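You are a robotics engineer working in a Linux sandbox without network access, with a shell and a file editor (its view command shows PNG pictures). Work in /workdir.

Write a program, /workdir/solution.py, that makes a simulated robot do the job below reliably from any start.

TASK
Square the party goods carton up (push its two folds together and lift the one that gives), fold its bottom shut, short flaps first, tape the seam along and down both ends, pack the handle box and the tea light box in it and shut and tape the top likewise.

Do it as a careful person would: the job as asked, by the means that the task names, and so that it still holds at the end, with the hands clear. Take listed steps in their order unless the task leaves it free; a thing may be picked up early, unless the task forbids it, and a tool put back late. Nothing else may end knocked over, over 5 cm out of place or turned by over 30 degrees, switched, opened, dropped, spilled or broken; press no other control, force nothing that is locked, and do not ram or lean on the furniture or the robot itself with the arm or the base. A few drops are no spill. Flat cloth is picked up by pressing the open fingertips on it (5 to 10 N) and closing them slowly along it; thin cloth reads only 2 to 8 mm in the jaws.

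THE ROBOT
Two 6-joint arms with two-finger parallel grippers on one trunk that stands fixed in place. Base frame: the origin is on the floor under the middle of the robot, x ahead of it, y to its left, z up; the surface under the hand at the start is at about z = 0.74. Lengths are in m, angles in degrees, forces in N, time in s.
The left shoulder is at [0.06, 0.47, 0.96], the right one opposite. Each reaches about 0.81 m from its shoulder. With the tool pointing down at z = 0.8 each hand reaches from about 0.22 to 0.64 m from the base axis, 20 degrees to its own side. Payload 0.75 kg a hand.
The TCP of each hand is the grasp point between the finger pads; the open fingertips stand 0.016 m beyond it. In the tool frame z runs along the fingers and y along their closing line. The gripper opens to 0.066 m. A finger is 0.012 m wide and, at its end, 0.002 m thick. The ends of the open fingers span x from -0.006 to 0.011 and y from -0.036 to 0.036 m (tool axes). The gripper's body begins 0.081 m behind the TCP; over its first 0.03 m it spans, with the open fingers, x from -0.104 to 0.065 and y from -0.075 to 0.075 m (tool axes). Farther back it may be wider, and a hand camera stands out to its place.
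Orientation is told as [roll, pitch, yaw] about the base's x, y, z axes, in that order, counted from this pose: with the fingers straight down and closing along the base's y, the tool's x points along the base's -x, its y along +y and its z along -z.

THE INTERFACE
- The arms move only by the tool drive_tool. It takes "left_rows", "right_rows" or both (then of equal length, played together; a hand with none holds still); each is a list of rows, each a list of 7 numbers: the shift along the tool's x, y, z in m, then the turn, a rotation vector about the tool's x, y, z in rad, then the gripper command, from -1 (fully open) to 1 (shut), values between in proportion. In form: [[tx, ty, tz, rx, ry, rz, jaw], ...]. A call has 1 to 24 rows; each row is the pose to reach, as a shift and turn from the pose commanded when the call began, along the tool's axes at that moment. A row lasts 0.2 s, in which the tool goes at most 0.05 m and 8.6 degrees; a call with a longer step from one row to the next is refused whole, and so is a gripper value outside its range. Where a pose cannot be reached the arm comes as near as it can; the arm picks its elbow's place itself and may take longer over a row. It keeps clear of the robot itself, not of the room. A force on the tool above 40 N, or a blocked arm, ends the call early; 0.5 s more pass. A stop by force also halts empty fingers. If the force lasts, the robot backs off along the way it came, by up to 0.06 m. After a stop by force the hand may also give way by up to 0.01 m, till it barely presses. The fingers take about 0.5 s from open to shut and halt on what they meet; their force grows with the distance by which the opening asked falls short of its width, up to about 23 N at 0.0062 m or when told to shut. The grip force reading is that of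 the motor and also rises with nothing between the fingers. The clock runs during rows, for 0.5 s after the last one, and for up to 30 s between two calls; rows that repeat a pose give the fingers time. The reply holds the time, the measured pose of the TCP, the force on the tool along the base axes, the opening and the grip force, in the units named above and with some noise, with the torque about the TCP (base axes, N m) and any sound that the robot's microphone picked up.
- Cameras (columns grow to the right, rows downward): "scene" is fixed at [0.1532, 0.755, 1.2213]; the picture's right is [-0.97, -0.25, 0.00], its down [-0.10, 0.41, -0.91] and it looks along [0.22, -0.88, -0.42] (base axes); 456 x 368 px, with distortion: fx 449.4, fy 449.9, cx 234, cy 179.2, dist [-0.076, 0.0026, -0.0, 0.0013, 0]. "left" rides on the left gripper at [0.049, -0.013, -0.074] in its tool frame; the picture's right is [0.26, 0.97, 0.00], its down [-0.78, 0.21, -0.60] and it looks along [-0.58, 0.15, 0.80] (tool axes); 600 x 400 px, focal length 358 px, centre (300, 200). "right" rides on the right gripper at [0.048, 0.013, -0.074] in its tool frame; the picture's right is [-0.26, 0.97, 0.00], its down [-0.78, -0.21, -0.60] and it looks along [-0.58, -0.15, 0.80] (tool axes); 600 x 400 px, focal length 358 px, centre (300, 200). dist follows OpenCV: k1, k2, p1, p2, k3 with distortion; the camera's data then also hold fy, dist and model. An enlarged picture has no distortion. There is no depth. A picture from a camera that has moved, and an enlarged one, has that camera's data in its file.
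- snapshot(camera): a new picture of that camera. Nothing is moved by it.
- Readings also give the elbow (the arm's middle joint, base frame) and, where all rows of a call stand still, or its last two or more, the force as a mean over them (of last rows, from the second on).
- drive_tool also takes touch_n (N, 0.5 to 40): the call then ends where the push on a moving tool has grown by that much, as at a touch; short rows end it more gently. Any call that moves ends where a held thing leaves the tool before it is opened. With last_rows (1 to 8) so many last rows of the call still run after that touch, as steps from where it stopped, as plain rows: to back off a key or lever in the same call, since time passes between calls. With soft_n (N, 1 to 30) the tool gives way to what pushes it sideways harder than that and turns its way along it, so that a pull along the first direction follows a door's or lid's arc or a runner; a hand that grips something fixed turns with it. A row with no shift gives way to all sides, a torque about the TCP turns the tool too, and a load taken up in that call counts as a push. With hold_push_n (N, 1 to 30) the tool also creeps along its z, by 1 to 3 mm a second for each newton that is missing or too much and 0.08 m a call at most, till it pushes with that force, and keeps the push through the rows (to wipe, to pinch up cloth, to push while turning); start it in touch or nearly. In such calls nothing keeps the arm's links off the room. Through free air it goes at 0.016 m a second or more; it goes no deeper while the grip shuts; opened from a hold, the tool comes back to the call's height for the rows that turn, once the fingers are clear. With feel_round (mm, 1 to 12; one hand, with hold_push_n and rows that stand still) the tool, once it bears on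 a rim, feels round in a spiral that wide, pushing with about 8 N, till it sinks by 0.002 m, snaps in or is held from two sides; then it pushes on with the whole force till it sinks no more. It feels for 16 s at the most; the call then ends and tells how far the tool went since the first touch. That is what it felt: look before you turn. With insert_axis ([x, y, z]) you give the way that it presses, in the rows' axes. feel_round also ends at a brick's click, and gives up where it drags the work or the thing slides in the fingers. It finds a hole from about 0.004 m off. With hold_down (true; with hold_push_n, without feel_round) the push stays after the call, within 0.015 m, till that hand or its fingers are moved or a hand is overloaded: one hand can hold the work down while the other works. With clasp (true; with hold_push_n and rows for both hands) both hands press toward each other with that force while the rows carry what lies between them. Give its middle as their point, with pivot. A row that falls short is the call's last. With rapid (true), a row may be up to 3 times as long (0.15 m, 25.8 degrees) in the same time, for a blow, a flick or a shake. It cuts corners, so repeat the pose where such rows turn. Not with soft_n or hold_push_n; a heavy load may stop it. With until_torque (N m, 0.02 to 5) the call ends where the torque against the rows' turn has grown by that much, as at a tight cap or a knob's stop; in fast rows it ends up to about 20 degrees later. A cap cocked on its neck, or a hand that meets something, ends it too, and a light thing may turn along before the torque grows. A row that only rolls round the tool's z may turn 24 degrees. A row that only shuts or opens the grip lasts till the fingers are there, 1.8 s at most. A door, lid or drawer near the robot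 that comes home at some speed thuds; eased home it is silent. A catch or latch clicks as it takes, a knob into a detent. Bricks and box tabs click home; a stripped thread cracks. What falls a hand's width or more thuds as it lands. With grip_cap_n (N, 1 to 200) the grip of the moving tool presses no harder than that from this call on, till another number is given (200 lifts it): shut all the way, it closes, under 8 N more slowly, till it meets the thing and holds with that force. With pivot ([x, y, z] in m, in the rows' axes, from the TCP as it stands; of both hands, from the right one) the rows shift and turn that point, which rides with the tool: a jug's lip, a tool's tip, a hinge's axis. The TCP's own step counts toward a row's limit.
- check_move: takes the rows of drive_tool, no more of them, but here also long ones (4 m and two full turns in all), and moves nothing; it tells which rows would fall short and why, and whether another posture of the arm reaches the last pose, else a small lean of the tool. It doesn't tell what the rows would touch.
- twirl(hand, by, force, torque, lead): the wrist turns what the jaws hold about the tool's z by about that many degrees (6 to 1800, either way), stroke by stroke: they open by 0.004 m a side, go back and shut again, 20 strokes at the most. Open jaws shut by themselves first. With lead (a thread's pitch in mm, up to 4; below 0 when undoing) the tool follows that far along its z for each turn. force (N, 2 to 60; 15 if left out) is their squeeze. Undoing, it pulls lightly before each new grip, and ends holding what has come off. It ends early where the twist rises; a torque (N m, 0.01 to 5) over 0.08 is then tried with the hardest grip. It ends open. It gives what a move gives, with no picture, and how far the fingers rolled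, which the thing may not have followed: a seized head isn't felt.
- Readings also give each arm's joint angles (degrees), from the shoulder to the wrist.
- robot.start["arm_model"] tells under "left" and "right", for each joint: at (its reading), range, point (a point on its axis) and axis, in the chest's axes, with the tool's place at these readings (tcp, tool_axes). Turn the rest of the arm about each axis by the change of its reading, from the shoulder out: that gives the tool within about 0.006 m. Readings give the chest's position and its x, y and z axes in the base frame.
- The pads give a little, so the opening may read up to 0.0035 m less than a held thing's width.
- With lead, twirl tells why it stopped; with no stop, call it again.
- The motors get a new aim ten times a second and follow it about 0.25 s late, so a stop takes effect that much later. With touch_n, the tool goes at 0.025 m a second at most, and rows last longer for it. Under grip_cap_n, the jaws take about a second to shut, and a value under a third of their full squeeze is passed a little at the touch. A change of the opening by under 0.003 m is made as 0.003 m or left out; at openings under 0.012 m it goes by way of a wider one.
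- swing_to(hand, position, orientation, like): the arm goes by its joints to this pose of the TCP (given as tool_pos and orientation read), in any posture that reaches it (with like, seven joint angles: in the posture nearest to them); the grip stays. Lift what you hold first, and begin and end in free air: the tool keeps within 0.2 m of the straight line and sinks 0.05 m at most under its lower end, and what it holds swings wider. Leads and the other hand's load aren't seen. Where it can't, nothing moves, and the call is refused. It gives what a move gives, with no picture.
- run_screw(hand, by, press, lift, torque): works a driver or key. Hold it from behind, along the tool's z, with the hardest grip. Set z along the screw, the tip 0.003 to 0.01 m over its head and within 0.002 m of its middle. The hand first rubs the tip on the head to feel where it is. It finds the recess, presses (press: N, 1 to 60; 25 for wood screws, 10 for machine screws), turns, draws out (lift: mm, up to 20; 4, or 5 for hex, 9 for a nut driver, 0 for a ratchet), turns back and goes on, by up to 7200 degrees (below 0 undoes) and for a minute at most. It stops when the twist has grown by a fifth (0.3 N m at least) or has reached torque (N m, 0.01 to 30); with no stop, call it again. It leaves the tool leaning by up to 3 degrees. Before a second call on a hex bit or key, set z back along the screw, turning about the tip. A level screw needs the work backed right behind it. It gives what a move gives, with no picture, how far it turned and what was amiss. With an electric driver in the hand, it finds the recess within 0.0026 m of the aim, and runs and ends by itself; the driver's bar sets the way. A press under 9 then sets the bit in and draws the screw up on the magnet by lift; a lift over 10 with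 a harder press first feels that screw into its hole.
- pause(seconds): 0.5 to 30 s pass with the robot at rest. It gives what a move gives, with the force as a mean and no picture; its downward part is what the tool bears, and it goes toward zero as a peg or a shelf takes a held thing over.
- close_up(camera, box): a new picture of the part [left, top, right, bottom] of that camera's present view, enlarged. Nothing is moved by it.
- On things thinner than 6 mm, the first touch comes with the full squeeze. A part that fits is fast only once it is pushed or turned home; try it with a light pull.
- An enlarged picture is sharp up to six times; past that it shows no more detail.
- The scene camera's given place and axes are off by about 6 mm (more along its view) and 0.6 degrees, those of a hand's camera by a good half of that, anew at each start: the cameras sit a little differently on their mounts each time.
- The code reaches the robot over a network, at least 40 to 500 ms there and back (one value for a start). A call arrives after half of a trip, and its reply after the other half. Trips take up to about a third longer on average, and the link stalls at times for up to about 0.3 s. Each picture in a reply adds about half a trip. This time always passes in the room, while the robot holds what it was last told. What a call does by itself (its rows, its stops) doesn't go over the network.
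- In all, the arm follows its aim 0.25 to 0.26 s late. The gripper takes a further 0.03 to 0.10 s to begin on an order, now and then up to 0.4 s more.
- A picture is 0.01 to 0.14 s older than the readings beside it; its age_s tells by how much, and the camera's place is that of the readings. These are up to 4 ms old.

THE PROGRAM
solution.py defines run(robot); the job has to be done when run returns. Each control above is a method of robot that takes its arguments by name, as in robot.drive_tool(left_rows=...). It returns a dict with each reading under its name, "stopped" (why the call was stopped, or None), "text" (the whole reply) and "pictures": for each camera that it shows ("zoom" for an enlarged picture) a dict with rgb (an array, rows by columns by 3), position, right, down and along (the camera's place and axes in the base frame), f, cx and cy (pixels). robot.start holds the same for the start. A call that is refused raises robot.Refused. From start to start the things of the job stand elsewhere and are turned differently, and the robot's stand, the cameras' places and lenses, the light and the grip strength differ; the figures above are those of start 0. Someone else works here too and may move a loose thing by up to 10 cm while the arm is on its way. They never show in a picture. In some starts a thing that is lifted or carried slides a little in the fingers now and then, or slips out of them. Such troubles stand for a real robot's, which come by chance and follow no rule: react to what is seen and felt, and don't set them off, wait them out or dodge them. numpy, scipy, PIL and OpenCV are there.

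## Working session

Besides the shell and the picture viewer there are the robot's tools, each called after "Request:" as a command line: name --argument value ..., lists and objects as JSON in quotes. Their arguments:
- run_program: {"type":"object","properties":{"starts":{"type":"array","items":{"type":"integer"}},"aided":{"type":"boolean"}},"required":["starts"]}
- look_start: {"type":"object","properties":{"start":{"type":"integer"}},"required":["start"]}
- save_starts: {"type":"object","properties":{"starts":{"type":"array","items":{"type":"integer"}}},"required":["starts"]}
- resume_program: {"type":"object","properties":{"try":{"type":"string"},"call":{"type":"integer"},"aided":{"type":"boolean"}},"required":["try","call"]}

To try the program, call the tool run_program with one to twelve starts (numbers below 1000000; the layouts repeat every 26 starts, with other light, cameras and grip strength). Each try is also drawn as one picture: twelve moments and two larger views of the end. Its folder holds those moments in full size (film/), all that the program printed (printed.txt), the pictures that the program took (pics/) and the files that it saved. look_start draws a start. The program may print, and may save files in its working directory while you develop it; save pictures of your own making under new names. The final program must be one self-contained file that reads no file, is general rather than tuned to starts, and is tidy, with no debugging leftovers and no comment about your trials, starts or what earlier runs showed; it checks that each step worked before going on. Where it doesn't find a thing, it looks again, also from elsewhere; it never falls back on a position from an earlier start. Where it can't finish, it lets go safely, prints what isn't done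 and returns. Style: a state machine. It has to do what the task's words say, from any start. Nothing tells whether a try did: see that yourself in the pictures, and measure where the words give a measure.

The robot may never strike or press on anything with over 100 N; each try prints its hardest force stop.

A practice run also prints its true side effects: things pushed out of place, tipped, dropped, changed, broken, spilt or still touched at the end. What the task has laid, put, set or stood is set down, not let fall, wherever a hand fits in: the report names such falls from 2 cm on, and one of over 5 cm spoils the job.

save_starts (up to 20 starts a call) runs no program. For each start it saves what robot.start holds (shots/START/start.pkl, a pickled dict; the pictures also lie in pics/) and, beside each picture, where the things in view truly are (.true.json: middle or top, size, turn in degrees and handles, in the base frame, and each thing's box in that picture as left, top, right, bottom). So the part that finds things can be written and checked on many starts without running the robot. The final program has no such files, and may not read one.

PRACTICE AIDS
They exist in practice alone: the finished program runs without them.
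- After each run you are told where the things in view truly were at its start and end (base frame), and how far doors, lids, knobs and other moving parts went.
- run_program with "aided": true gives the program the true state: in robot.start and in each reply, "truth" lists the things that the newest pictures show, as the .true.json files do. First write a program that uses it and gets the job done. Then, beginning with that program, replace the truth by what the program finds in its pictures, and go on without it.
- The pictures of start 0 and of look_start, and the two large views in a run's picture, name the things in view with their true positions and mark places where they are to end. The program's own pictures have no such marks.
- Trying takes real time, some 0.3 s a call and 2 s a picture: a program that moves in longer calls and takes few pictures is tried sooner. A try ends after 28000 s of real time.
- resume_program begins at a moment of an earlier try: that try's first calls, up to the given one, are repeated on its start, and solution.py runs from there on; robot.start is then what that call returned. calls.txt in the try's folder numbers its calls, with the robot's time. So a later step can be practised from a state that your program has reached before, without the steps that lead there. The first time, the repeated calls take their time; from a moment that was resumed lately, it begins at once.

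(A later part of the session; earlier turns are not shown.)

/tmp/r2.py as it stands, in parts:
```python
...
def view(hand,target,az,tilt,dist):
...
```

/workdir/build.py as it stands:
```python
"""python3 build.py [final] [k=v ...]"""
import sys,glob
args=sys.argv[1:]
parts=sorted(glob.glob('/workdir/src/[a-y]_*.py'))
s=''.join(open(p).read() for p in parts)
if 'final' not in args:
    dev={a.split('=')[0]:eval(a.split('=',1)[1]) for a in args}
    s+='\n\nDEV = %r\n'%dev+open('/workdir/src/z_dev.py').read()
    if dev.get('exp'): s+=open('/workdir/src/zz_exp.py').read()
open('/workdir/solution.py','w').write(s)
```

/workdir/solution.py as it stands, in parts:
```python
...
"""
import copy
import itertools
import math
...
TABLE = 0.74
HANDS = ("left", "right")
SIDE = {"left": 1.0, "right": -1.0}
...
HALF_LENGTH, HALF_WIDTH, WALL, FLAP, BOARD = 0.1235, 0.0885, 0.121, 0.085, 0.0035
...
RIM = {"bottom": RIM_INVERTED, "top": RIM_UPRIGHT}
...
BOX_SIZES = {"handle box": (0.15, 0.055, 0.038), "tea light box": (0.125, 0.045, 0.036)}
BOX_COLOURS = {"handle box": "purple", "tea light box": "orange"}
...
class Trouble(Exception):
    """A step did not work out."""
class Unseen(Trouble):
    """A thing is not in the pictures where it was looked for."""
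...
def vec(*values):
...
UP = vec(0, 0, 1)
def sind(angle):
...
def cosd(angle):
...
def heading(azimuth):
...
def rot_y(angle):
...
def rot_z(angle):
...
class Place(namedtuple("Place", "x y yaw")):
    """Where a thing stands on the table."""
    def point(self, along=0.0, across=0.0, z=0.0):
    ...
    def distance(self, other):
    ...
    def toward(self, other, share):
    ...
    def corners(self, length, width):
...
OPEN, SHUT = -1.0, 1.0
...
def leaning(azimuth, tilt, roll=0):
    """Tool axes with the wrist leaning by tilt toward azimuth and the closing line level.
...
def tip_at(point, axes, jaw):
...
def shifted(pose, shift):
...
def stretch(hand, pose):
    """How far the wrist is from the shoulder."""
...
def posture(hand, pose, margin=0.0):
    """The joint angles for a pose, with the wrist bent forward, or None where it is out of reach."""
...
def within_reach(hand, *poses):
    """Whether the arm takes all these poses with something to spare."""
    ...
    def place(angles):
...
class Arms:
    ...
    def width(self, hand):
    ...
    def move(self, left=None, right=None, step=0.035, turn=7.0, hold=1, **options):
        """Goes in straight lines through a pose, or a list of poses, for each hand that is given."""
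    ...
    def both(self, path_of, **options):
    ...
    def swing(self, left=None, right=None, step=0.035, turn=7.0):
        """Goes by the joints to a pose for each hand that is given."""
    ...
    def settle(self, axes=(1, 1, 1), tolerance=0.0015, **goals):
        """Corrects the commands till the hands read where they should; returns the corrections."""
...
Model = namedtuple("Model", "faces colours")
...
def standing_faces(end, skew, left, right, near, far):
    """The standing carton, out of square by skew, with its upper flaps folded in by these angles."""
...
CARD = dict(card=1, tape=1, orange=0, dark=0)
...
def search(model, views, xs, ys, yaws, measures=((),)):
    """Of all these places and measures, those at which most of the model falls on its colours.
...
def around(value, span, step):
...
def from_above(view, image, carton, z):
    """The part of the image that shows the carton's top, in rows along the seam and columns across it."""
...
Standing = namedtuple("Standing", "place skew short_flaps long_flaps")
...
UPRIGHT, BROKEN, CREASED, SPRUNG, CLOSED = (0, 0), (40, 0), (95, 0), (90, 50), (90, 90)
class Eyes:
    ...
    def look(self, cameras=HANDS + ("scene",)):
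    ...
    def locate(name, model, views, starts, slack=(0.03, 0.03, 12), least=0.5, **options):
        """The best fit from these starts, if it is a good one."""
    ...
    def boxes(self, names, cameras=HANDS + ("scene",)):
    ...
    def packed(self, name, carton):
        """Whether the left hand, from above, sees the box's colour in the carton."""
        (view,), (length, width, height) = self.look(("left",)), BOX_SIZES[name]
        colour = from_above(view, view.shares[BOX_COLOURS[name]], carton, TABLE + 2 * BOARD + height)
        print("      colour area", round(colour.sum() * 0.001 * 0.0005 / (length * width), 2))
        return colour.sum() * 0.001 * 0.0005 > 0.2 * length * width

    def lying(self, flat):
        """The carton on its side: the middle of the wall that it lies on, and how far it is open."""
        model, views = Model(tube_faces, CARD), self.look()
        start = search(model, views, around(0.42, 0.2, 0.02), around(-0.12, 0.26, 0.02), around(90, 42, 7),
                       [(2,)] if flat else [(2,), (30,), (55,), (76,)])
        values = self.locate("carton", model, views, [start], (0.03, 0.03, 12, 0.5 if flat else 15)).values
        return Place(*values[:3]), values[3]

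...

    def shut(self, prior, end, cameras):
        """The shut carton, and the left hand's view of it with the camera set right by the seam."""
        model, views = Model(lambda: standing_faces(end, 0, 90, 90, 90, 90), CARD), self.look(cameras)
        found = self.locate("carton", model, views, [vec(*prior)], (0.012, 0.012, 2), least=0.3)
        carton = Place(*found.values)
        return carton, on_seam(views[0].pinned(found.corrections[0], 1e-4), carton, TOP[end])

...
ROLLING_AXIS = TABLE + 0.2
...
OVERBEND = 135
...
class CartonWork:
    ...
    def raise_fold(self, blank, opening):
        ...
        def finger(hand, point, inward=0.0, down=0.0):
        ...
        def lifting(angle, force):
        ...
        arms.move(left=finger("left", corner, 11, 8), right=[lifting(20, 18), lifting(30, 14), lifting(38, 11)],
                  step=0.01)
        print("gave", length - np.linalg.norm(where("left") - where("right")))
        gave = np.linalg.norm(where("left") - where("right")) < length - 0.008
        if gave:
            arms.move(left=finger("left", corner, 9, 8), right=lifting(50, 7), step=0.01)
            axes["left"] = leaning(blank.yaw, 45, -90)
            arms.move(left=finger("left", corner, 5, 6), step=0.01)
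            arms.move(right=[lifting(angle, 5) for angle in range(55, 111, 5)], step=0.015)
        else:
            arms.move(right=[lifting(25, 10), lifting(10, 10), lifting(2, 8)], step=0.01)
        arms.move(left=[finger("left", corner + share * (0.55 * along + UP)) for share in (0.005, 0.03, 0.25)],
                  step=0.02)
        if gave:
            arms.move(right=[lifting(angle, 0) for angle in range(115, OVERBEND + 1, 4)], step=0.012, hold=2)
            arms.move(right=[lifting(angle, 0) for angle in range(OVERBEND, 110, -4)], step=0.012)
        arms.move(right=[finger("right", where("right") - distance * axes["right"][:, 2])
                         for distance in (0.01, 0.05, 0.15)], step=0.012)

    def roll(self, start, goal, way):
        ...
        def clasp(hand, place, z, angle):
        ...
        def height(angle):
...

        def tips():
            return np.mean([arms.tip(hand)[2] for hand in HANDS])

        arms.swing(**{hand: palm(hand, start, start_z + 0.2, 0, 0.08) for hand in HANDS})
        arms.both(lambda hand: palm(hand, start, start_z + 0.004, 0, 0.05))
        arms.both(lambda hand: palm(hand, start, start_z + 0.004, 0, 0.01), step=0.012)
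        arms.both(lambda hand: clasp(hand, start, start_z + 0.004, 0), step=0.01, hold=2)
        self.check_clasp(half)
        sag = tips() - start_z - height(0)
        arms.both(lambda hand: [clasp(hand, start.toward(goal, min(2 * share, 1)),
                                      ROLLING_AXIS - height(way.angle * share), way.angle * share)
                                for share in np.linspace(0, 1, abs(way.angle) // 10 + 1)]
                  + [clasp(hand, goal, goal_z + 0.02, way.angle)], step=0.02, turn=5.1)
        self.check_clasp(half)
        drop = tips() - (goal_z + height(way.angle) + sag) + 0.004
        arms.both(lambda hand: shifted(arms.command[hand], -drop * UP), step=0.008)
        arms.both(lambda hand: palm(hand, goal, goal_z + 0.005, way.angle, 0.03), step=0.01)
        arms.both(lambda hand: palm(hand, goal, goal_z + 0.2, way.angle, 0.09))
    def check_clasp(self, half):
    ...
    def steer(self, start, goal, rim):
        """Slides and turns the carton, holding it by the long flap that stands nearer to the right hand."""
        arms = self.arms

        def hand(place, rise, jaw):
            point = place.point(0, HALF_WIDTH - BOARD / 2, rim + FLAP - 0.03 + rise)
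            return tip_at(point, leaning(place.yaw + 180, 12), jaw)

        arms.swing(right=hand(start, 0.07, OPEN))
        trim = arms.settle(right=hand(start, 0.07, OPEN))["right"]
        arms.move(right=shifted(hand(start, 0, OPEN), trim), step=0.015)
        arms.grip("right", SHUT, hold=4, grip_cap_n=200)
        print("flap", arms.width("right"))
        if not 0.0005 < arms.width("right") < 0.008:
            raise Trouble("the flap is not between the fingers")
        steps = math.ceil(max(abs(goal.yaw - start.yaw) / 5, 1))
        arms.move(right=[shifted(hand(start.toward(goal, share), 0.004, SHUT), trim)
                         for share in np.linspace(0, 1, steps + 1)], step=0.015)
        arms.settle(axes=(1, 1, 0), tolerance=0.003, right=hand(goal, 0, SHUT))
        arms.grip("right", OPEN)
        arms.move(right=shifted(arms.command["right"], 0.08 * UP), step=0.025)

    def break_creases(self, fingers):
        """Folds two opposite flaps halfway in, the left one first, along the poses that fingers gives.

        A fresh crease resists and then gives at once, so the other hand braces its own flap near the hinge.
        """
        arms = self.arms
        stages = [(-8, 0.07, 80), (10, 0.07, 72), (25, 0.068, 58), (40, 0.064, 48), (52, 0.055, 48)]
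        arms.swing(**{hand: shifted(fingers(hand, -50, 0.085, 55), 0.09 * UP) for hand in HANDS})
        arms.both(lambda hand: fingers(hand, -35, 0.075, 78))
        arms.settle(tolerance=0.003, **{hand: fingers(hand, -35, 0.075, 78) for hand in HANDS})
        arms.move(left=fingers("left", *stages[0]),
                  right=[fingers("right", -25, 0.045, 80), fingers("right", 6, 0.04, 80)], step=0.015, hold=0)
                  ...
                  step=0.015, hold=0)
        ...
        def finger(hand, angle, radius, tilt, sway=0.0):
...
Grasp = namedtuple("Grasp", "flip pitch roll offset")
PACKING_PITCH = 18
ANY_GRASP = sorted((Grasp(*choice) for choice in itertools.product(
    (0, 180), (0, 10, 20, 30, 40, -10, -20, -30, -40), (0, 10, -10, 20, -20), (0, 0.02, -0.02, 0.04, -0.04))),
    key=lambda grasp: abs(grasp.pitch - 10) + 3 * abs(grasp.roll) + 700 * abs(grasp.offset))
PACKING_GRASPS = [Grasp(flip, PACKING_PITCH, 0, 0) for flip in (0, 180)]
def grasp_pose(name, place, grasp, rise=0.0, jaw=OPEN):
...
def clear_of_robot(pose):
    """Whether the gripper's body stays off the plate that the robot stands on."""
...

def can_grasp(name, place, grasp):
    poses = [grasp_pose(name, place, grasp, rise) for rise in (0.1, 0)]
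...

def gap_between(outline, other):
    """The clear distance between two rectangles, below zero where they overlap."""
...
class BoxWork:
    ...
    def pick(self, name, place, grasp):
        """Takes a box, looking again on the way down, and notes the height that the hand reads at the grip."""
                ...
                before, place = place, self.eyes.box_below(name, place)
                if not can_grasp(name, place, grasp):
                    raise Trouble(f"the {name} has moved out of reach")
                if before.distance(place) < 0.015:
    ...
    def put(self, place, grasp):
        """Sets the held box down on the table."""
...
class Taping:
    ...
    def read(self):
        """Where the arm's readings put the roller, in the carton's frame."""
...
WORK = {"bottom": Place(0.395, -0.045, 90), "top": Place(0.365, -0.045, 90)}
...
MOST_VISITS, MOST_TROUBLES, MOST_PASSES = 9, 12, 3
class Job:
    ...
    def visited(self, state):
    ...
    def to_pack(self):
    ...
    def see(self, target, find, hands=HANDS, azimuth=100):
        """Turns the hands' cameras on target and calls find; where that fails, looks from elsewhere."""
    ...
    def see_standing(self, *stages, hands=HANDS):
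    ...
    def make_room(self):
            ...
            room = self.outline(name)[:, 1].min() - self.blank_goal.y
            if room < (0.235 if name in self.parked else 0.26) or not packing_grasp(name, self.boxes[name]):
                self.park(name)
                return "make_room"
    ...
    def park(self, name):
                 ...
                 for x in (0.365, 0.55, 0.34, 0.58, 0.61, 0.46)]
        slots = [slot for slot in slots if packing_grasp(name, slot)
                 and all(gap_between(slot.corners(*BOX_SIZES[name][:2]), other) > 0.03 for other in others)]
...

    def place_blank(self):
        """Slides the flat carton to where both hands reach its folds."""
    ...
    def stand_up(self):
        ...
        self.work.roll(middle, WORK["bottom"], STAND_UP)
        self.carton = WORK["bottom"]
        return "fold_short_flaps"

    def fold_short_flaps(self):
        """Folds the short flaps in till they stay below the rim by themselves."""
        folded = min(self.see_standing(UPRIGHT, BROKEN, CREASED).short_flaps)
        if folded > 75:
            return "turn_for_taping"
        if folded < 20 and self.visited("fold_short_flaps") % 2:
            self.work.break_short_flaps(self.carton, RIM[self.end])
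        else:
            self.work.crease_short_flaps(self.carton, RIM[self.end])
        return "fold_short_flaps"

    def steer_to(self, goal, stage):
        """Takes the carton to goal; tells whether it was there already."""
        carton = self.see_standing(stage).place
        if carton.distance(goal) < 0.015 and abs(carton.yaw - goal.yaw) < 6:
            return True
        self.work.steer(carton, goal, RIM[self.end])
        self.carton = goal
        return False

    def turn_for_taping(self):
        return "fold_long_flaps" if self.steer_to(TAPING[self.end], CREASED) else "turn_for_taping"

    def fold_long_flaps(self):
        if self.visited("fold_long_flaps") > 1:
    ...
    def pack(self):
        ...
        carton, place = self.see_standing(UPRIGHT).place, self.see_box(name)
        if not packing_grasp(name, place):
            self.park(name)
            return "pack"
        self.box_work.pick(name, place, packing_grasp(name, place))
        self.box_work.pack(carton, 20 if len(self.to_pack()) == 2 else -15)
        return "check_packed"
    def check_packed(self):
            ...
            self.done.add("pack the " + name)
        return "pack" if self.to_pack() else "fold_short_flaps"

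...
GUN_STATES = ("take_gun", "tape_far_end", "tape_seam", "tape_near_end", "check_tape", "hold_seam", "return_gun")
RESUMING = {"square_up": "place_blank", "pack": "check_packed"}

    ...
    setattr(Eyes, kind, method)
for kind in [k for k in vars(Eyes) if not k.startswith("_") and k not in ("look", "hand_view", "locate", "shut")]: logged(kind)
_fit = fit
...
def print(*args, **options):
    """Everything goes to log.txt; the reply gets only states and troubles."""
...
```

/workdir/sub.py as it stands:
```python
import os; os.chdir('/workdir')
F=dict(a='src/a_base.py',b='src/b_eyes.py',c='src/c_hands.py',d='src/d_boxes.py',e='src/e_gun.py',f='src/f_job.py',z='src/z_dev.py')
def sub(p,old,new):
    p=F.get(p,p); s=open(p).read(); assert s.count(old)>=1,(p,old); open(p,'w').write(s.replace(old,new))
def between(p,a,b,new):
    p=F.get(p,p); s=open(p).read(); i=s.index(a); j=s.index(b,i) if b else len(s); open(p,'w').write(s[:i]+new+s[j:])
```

```bash
cd /workdir; cat > /tmp/e1.py <<'EOF'
from sub import *
# A
sub('c', '''            arms.move(right=[lifting(angle, 5) for angle in range(55, 111, 5)], step=0.015)
''', '''            arms.move(right=[lifting(angle, 5) for angle in range(55, 106, 5)], step=0.015)
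            arms.move(left=finger("left", corner, 1, 2), right=lifting(105, 0), step=0.01)
''')
sub('c', '''        arms.move(left=[finger("left", corner + share * (0.55 * along + UP)) for share in (0.005, 0.03, 0.25)],
                  step=0.02)
''', '''        arms.move(left=[finger("left", corner + out * along + up * UP)
                        for out, up in ((0.006, 0.005), (0.028, 0.03), (0.14, 0.25))], step=0.02)
''')
sub('c', "for angle in range(115, OVERBEND + 1, 4)]", "for angle in range(111, OVERBEND + 1, 4)]")
# B
between('c', '''        arms.both(lambda hand: [clasp(hand, start.toward(goal, min(2 * share, 1)),''', '''        self.check_clasp(half)
        drop''', '''        arms.both(lambda hand: [clasp(hand, start.toward(goal, share), start_z + 0.025, 0)
                                for share in np.linspace(0, 1, 6)], step=0.02, turn=5.1, hold=0)
        arms.both(lambda hand: [clasp(hand, goal, ROLLING_AXIS - height(angle), angle)
                                for angle in np.linspace(0, way.angle, abs(way.angle) // 10 + 1)]
                  + [clasp(hand, goal, goal_z + 0.02, way.angle)], step=0.02, turn=5.1)
''')
# C
sub('c', '''    def break_creases(self, fingers):''', '''    def loosen_short_flaps(self, carton, goal, rim):
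        """Pinches both short flaps, which draws the limp carton square, takes it to goal and bends each flap once."""
        arms = self.arms

        def pinch(hand, place, angle, rise, jaw=SHUT):
            wall = Place(place.x, place.y, place.yaw + 90 - 90 * SIDE[hand])
            axes = rot_z(wall.yaw) @ rot_y(-angle) @ leaning(90 * SIDE[hand], 30)
            return tip_at(wall.point(0.122 - 0.058 * sind(angle), 0, rim + 0.058 * cosd(angle) + rise), axes, jaw)

        over = {hand: pinch(hand, carton, -8, 0.08, OPEN) for hand in HANDS}
        arms.swing(**over)
        trims = arms.settle(**over)
        arms.both(lambda hand: shifted(pinch(hand, carton, 0, 0, OPEN), trims[hand]), step=0.02)
        arms.both(lambda hand: arms.command[hand]._replace(jaw=SHUT), hold=4, grip_cap_n=200)
        for hand in HANDS:
            self.check_pinch(hand)
        arms.both(lambda hand: [shifted(pinch(hand, carton.toward(goal, share), 0, 0.003), trims[hand])
                                for share in np.linspace(0, 1, 5)], step=0.012, turn=4)
        for bending in HANDS:
            aside = goal._replace(y=goal.y + 0.03 * SIDE[bending])
            arms.both(lambda hand: [shifted(pinch(hand, aside, angle * (hand == bending), 0.003), trims[hand])
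                                    for angle in (0, 15, 30, 30, 15, 0)], step=0.012, turn=4)
        arms.both(lambda hand: shifted(pinch(hand, goal, 0, 0), trims[hand]), step=0.012)
        arms.both(lambda hand: arms.command[hand]._replace(jaw=OPEN), hold=3)
        arms.both(lambda hand: pinch(hand, goal, -8, 0.08, OPEN), step=0.025)

    def check_pinch(self, hand):
        print("flap", self.arms.width(hand))
        if not 0.0005 < self.arms.width(hand) < 0.008:
            raise Trouble("the flap is not between the fingers")

    def break_creases(self, fingers):''')
sub('c', '''        print("flap", arms.width("right"))
        if not 0.0005 < arms.width("right") < 0.008:
            raise Trouble("the flap is not between the fingers")
''', '''        self.check_pinch("right")
''')
between('f', '''        self.carton = WORK["bottom"]
        return "fold_short_flaps"''', '''    def steer_to''', '''        self.carton = WORK["bottom"]
        return "check_standing"

    def check_standing(self):
        stands = self.see(self.carton.point(z=TABLE + 0.1), lambda: self.eyes.stands(self.carton))
        return "loosen_flaps" if stands else "stand_up"

    def loosen_flaps(self):
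        """Gets the carton square, to where both hands work on it, and its short flaps past their first resistance."""
        seen, goal = self.see_standing(UPRIGHT), WORK[self.end]
        ready = abs(seen.skew) < 3.5 and seen.place.distance(goal) < 0.025 and abs(seen.place.yaw - goal.yaw) < 8
        if self.visited("loosen_flaps") > (1 if ready else MOST_PASSES):
            return "fold_short_flaps"
        self.work.loosen_short_flaps(seen.place, goal, RIM[self.end])
        self.carton = goal
        return "loosen_flaps"

    def fold_short_flaps(self):
        """Folds the short flaps in till they stay below the rim by themselves."""
        folded = min(self.see_standing(UPRIGHT, BROKEN, CREASED).short_flaps)
        if folded > 75:
            return "turn_for_taping"
        fold = self.work.break_short_flaps if folded < 22 else self.work.crease_short_flaps
        fold(self.carton, RIM[self.end])
        return "fold_short_flaps"

''')
sub('f', '''return "pack" if self.to_pack() else "fold_short_flaps"''', '''return "pack" if self.to_pack() else "loosen_flaps"''')
sub('f', '''RESUMING = {"square_up": "place_blank", "pack": "check_packed"}''', '''RESUMING = {"square_up": "place_blank", "stand_up": "check_standing", "pack": "check_packed"}''')
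between('b', '''    def lying(self, flat):''', '''    def shut(self''', '''    def fit_lying(self, views, flat):
        model = Model(tube_faces, CARD)
        start = search(model, views, around(0.42, 0.2, 0.02), around(-0.12, 0.26, 0.02), around(90, 42, 7),
                       [(2,)] if flat else [(2,), (30,), (55,), (76,)])
        return self.locate("carton", model, views, [start], (0.03, 0.03, 12, 0.5 if flat else 15))

    def fit_standing(self, views, prior, end, stages):
        model = Model(lambda *own: standing_faces(end, *own), CARD)
        starts = [search(model, views, around(prior.x, 0.14, 0.014), around(prior.y, 0.14, 0.014),
                         around(prior.yaw, 40, 8), [(0, short, short, long, long)]) for short, long in stages]
        return self.locate("carton", model, views, starts, (0.03, 0.03, 12, 6, 25, 25, 10, 10))

    def lying(self, flat):
        """The carton on its side: the middle of the wall that it lies on, and how far it is open."""
        values = self.fit_lying(self.look(), flat).values
        return Place(*values[:3]), values[3]

    def standing(self, prior, end, stages, cameras=HANDS + ("scene",)):
        """The standing carton, which is at one of the stages, with how far it is out of square and its flaps' angles."""
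        values = self.fit_standing(self.look(cameras), prior, end, stages).values
        return Standing(Place(*values[:3]), values[3], values[4:6], values[6:])

    def stands(self, prior):
        """Whether the opened carton looks more like standing on its end than like lying on its side."""
        views, supports = self.look(), {}
        with contextlib.suppress(Unseen):
            found = self.fit_standing(views, prior, "bottom", [UPRIGHT])
            supports[True] = found.support - 0.005 * np.abs(found.values[4:]).max()
        with contextlib.suppress(Unseen):
            supports[False] = self.fit_lying(views, False).support
        if not supports:
            raise Unseen("the carton is not seen")
        return max(supports, key=supports.get)

''')
sub('a', "import copy\n", "import contextlib\nimport copy\n")
sub('z', '("look", "hand_view", "locate", "shut")', '("look", "hand_view", "locate", "shut", "fit_lying", "fit_standing")')
# D
between('d', 'def can_grasp', 'def gap_between', '''def can_grasp(name, place, grasp, doubt=0.0):
    """Whether the left hand can take the box, even if it lies by doubt off its place and is turned a little."""
    offsets = [(0, 0, 0)] + [doubt * vec(*heading(angle)[:2], turn) for angle in range(0, 360, 90)
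                             for turn in (-300, 300) if doubt]
    paths = ([grasp_pose(name, Place(*(vec(*place) + offset)), grasp, rise) for rise in (0.1, 0)] for offset in offsets)
    return all(within_reach("left", *path) and clear_of_robot(path[-1]) for path in paths)


def packing_grasp(name, place, doubt=0.0):
    return next((grasp for grasp in PACKING_GRASPS if can_grasp(name, place, grasp, doubt)), None)


''')
sub('d', '''                if not can_grasp(name, place, grasp):
''', '''                if posture("left", grasp_pose(name, place, grasp)) is None:
''')
sub('d', "PACKING_PITCH = 18\n", "PACKING_PITCH, DOUBT = 18, 0.012\n")
between('f', '''            if room < (0.235''', '''                self.park(name)''', '''            least, doubt = (0.235, 0) if name in self.parked else (0.26, DOUBT)
            if room < least or not packing_grasp(name, self.boxes[name], doubt):
''')
between('f', '''        slots = [slot for slot in slots if packing_grasp''', '''    def place_blank''', '''        slots = [slot._replace(yaw=turn) for slot in slots for turn in (0, 180) if packing_grasp(name, slot, DOUBT)
                 and all(gap_between(slot.corners(*BOX_SIZES[name][:2]), other) > 0.03 for other in others)]
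        for doubt, grasp in itertools.product((DOUBT, 0), ANY_GRASP):
            level = grasp._replace(roll=0)
            if can_grasp(name, place, grasp, doubt):
                for slot in (slot for slot in slots if can_grasp(name, slot, level)):
                    print("park", name, place, grasp, slot)
                    self.box_work.pick(name, place, grasp)
                    self.box_work.put(slot, level)
                    self.boxes[name] = slot
                    self.parked.add(name)
                    return
        raise Trouble(f"the {name} cannot be moved out of the way")

''')
sub('f', '''        if not packing_grasp(name, place):
            self.park(name)
            return "pack"
        self.box_work.pick(name, place, packing_grasp(name, place))
''', '''        grasp = packing_grasp(name, place, DOUBT) or packing_grasp(name, place)
        if not grasp:
            self.park(name)
            return "pack"
        self.box_work.pick(name, place, grasp)
''')
# E
between('b', '''        colour = from_above(view, view.shares[BOX''', '''    def fit_lying''', '''        patches = cv2.morphologyEx(np.float32(view.shares[BOX_COLOURS[name]] > 0.6), cv2.MORPH_OPEN, np.ones((5, 5)))
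        area = from_above(view, patches, carton, TABLE + 2 * BOARD + height).sum() * 0.001 * 0.0005
        print("      colour area", round(area / (length * width), 2))
        return area > 0.2 * length * width

''')
EOF
python3 /tmp/e1.py && python3 build.py final && cat > /tmp/t1.py <<'EOF'
exec(open('/workdir/solution.py').read())
import time
for end in ("bottom","top"):
    rim=RIM[end]; goal=WORK[end]
    def pinch(hand, place, angle, rise, jaw=SHUT):
        wall = Place(place.x, place.y, place.yaw + 90 - 90 * SIDE[hand])
        axes = rot_z(wall.yaw) @ rot_y(-angle) @ leaning(90 * SIDE[hand], 30)
        return tip_at(wall.point(0.122 - 0.058 * sind(angle), 0, rim + 0.058 * cosd(angle) + rise), axes, jaw)
    for hand in HANDS:
        aside = goal._replace(y=goal.y + 0.03 * SIDE[hand]); other=goal._replace(y=goal.y - 0.03 * SIDE[hand])
        print(end,hand,[ (round(stretch(hand,p),3), None if posture(hand,p) is None else posture(hand,p).round().astype(int).tolist()) for p in (pinch(hand,goal,-8,0.08),pinch(hand,aside,30,0),pinch(hand,other,0,0))])
for name in BOX_SIZES:
    for y0 in (-0.09,-0.05,0.0,0.02):
        print(name,y0,[(x,y) for y in (0.305, 0.345, 0.385) for x in (0.365, 0.55, 0.34, 0.58, 0.61, 0.46) if packing_grasp(name,Place(x,y0+y,0),DOUBT)])
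t=time.time(); print(sum(can_grasp("handle box",Place(0.6,0.0,40),g,DOUBT) for g in ANY_GRASP),time.time()-t)
EOF
python3 /tmp/t1.py; ls runs/10[2-4]*/look_*packed*
```

```text
bottom left [(np.float64(0.527), [57, 13, 71, -22, 74, 61]), (np.float64(0.573), [65, 40, 49, -41, 101, 52]), (np.float64(0.534), [61, 25, 68, -27, 74, 66])]
bottom right [(np.float64(0.47), [49, -1, 90, -19, 67, 55]), (np.float64(0.499), [60, 21, 80, -41, 88, 56]), (np.float64(0.467), [55, 10, 91, -27, 64, 64])]
top left [(np.float64(0.472), [61, 11, 89, -26, 61, 72]), (np.float64(0.539), [68, 39, 66, -39, 91, 64]), (np.float64(0.493), [65, 25, 83, -31, 62, 77])]
top right [(np.float64(0.407), [53, -3, 107, -24, 54, 66]), (np.float64(0.46), [63, 23, 93, -41, 80, 68]), (np.float64(0.418), [59, 11, 104, -33, 53, 76])]
handle box -0.09 [(0.365, 0.305), (0.55, 0.305), (0.34, 0.305), (0.58, 0.305), (0.61, 0.305), (0.46, 0.305), (0.365, 0.345), (0.55, 0.345), (0.34, 0.345), (0.58, 0.345), (0.61, 0.345), (0.46, 0.345), (0.365, 0.385), (0.55, 0.385), (0.34, 0.385), (0.58, 0.385), (0.61, 0.385), (0.46, 0.385)]
handle box -0.05 [(0.365, 0.305), (0.55, 0.305), (0.34, 0.305), (0.58, 0.305), (0.61, 0.305), (0.46, 0.305), (0.365, 0.345), (0.55, 0.345), (0.34, 0.345), (0.58, 0.345), (0.61, 0.345), (0.46, 0.345), (0.365, 0.385), (0.55, 0.385), (0.34, 0.385), (0.58, 0.385), (0.61, 0.385), (0.46, 0.385)]
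handle box 0.0 [(0.365, 0.305), (0.55, 0.305), (0.34, 0.305), (0.58, 0.305), (0.61, 0.305), (0.46, 0.305), (0.365, 0.345), (0.55, 0.345), (0.34, 0.345), (0.58, 0.345), (0.61, 0.345), (0.46, 0.345), (0.55, 0.385), (0.58, 0.385), (0.61, 0.385), (0.46, 0.385)]
handle box 0.02 [(0.365, 0.305), (0.55, 0.305), (0.34, 0.305), (0.58, 0.305), (0.61, 0.305), (0.46, 0.305), (0.55, 0.345), (0.58, 0.345), (0.61, 0.345), (0.46, 0.345), (0.55, 0.385), (0.58, 0.385), (0.61, 0.385), (0.46, 0.385)]
tea light box -0.09 [(0.365, 0.305), (0.55, 0.305), (0.34, 0.305), (0.58, 0.305), (0.61, 0.305), (0.46, 0.305), (0.365, 0.345), (0.55, 0.345), (0.34, 0.345), (0.58, 0.345), (0.61, 0.345), (0.46, 0.345), (0.365, 0.385), (0.55, 0.385), (0.34, 0.385), (0.58, 0.385), (0.61, 0.385), (0.46, 0.385)]
tea light box -0.05 [(0.365, 0.305), (0.55, 0.305), (0.34, 0.305), (0.58, 0.305), (0.61, 0.305), (0.46, 0.305), (0.365, 0.345), (0.55, 0.345), (0.34, 0.345), (0.58, 0.345), (0.61, 0.345), (0.46, 0.345), (0.365, 0.385), (0.55, 0.385), (0.34, 0.385), (0.58, 0.385), (0.61, 0.385), (0.46, 0.385)]
tea light box 0.0 [(0.365, 0.305), (0.55, 0.305), (0.34, 0.305), (0.58, 0.305), (0.61, 0.305), (0.46, 0.305), (0.365, 0.345), (0.55, 0.345), (0.34, 0.345), (0.58, 0.345), (0.61, 0.345), (0.46, 0.345), (0.55, 0.385), (0.58, 0.385), (0.61, 0.385), (0.46, 0.385)]
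tea light box 0.02 [(0.365, 0.305), (0.55, 0.305), (0.34, 0.305), (0.58, 0.305), (0.61, 0.305), (0.46, 0.305), (0.55, 0.345), (0.58, 0.345), (0.61, 0.345), (0.46, 0.345), (0.55, 0.385), (0.58, 0.385), (0.61, 0.385), (0.46, 0.385)]
0 0.03790879249572754
runs/104_start14/look_342_packed.pkl
runs/104_start14/look_373_packed.pkl
```

```bash
cd /workdir; python3 build.py
```

```text
(no output)
```

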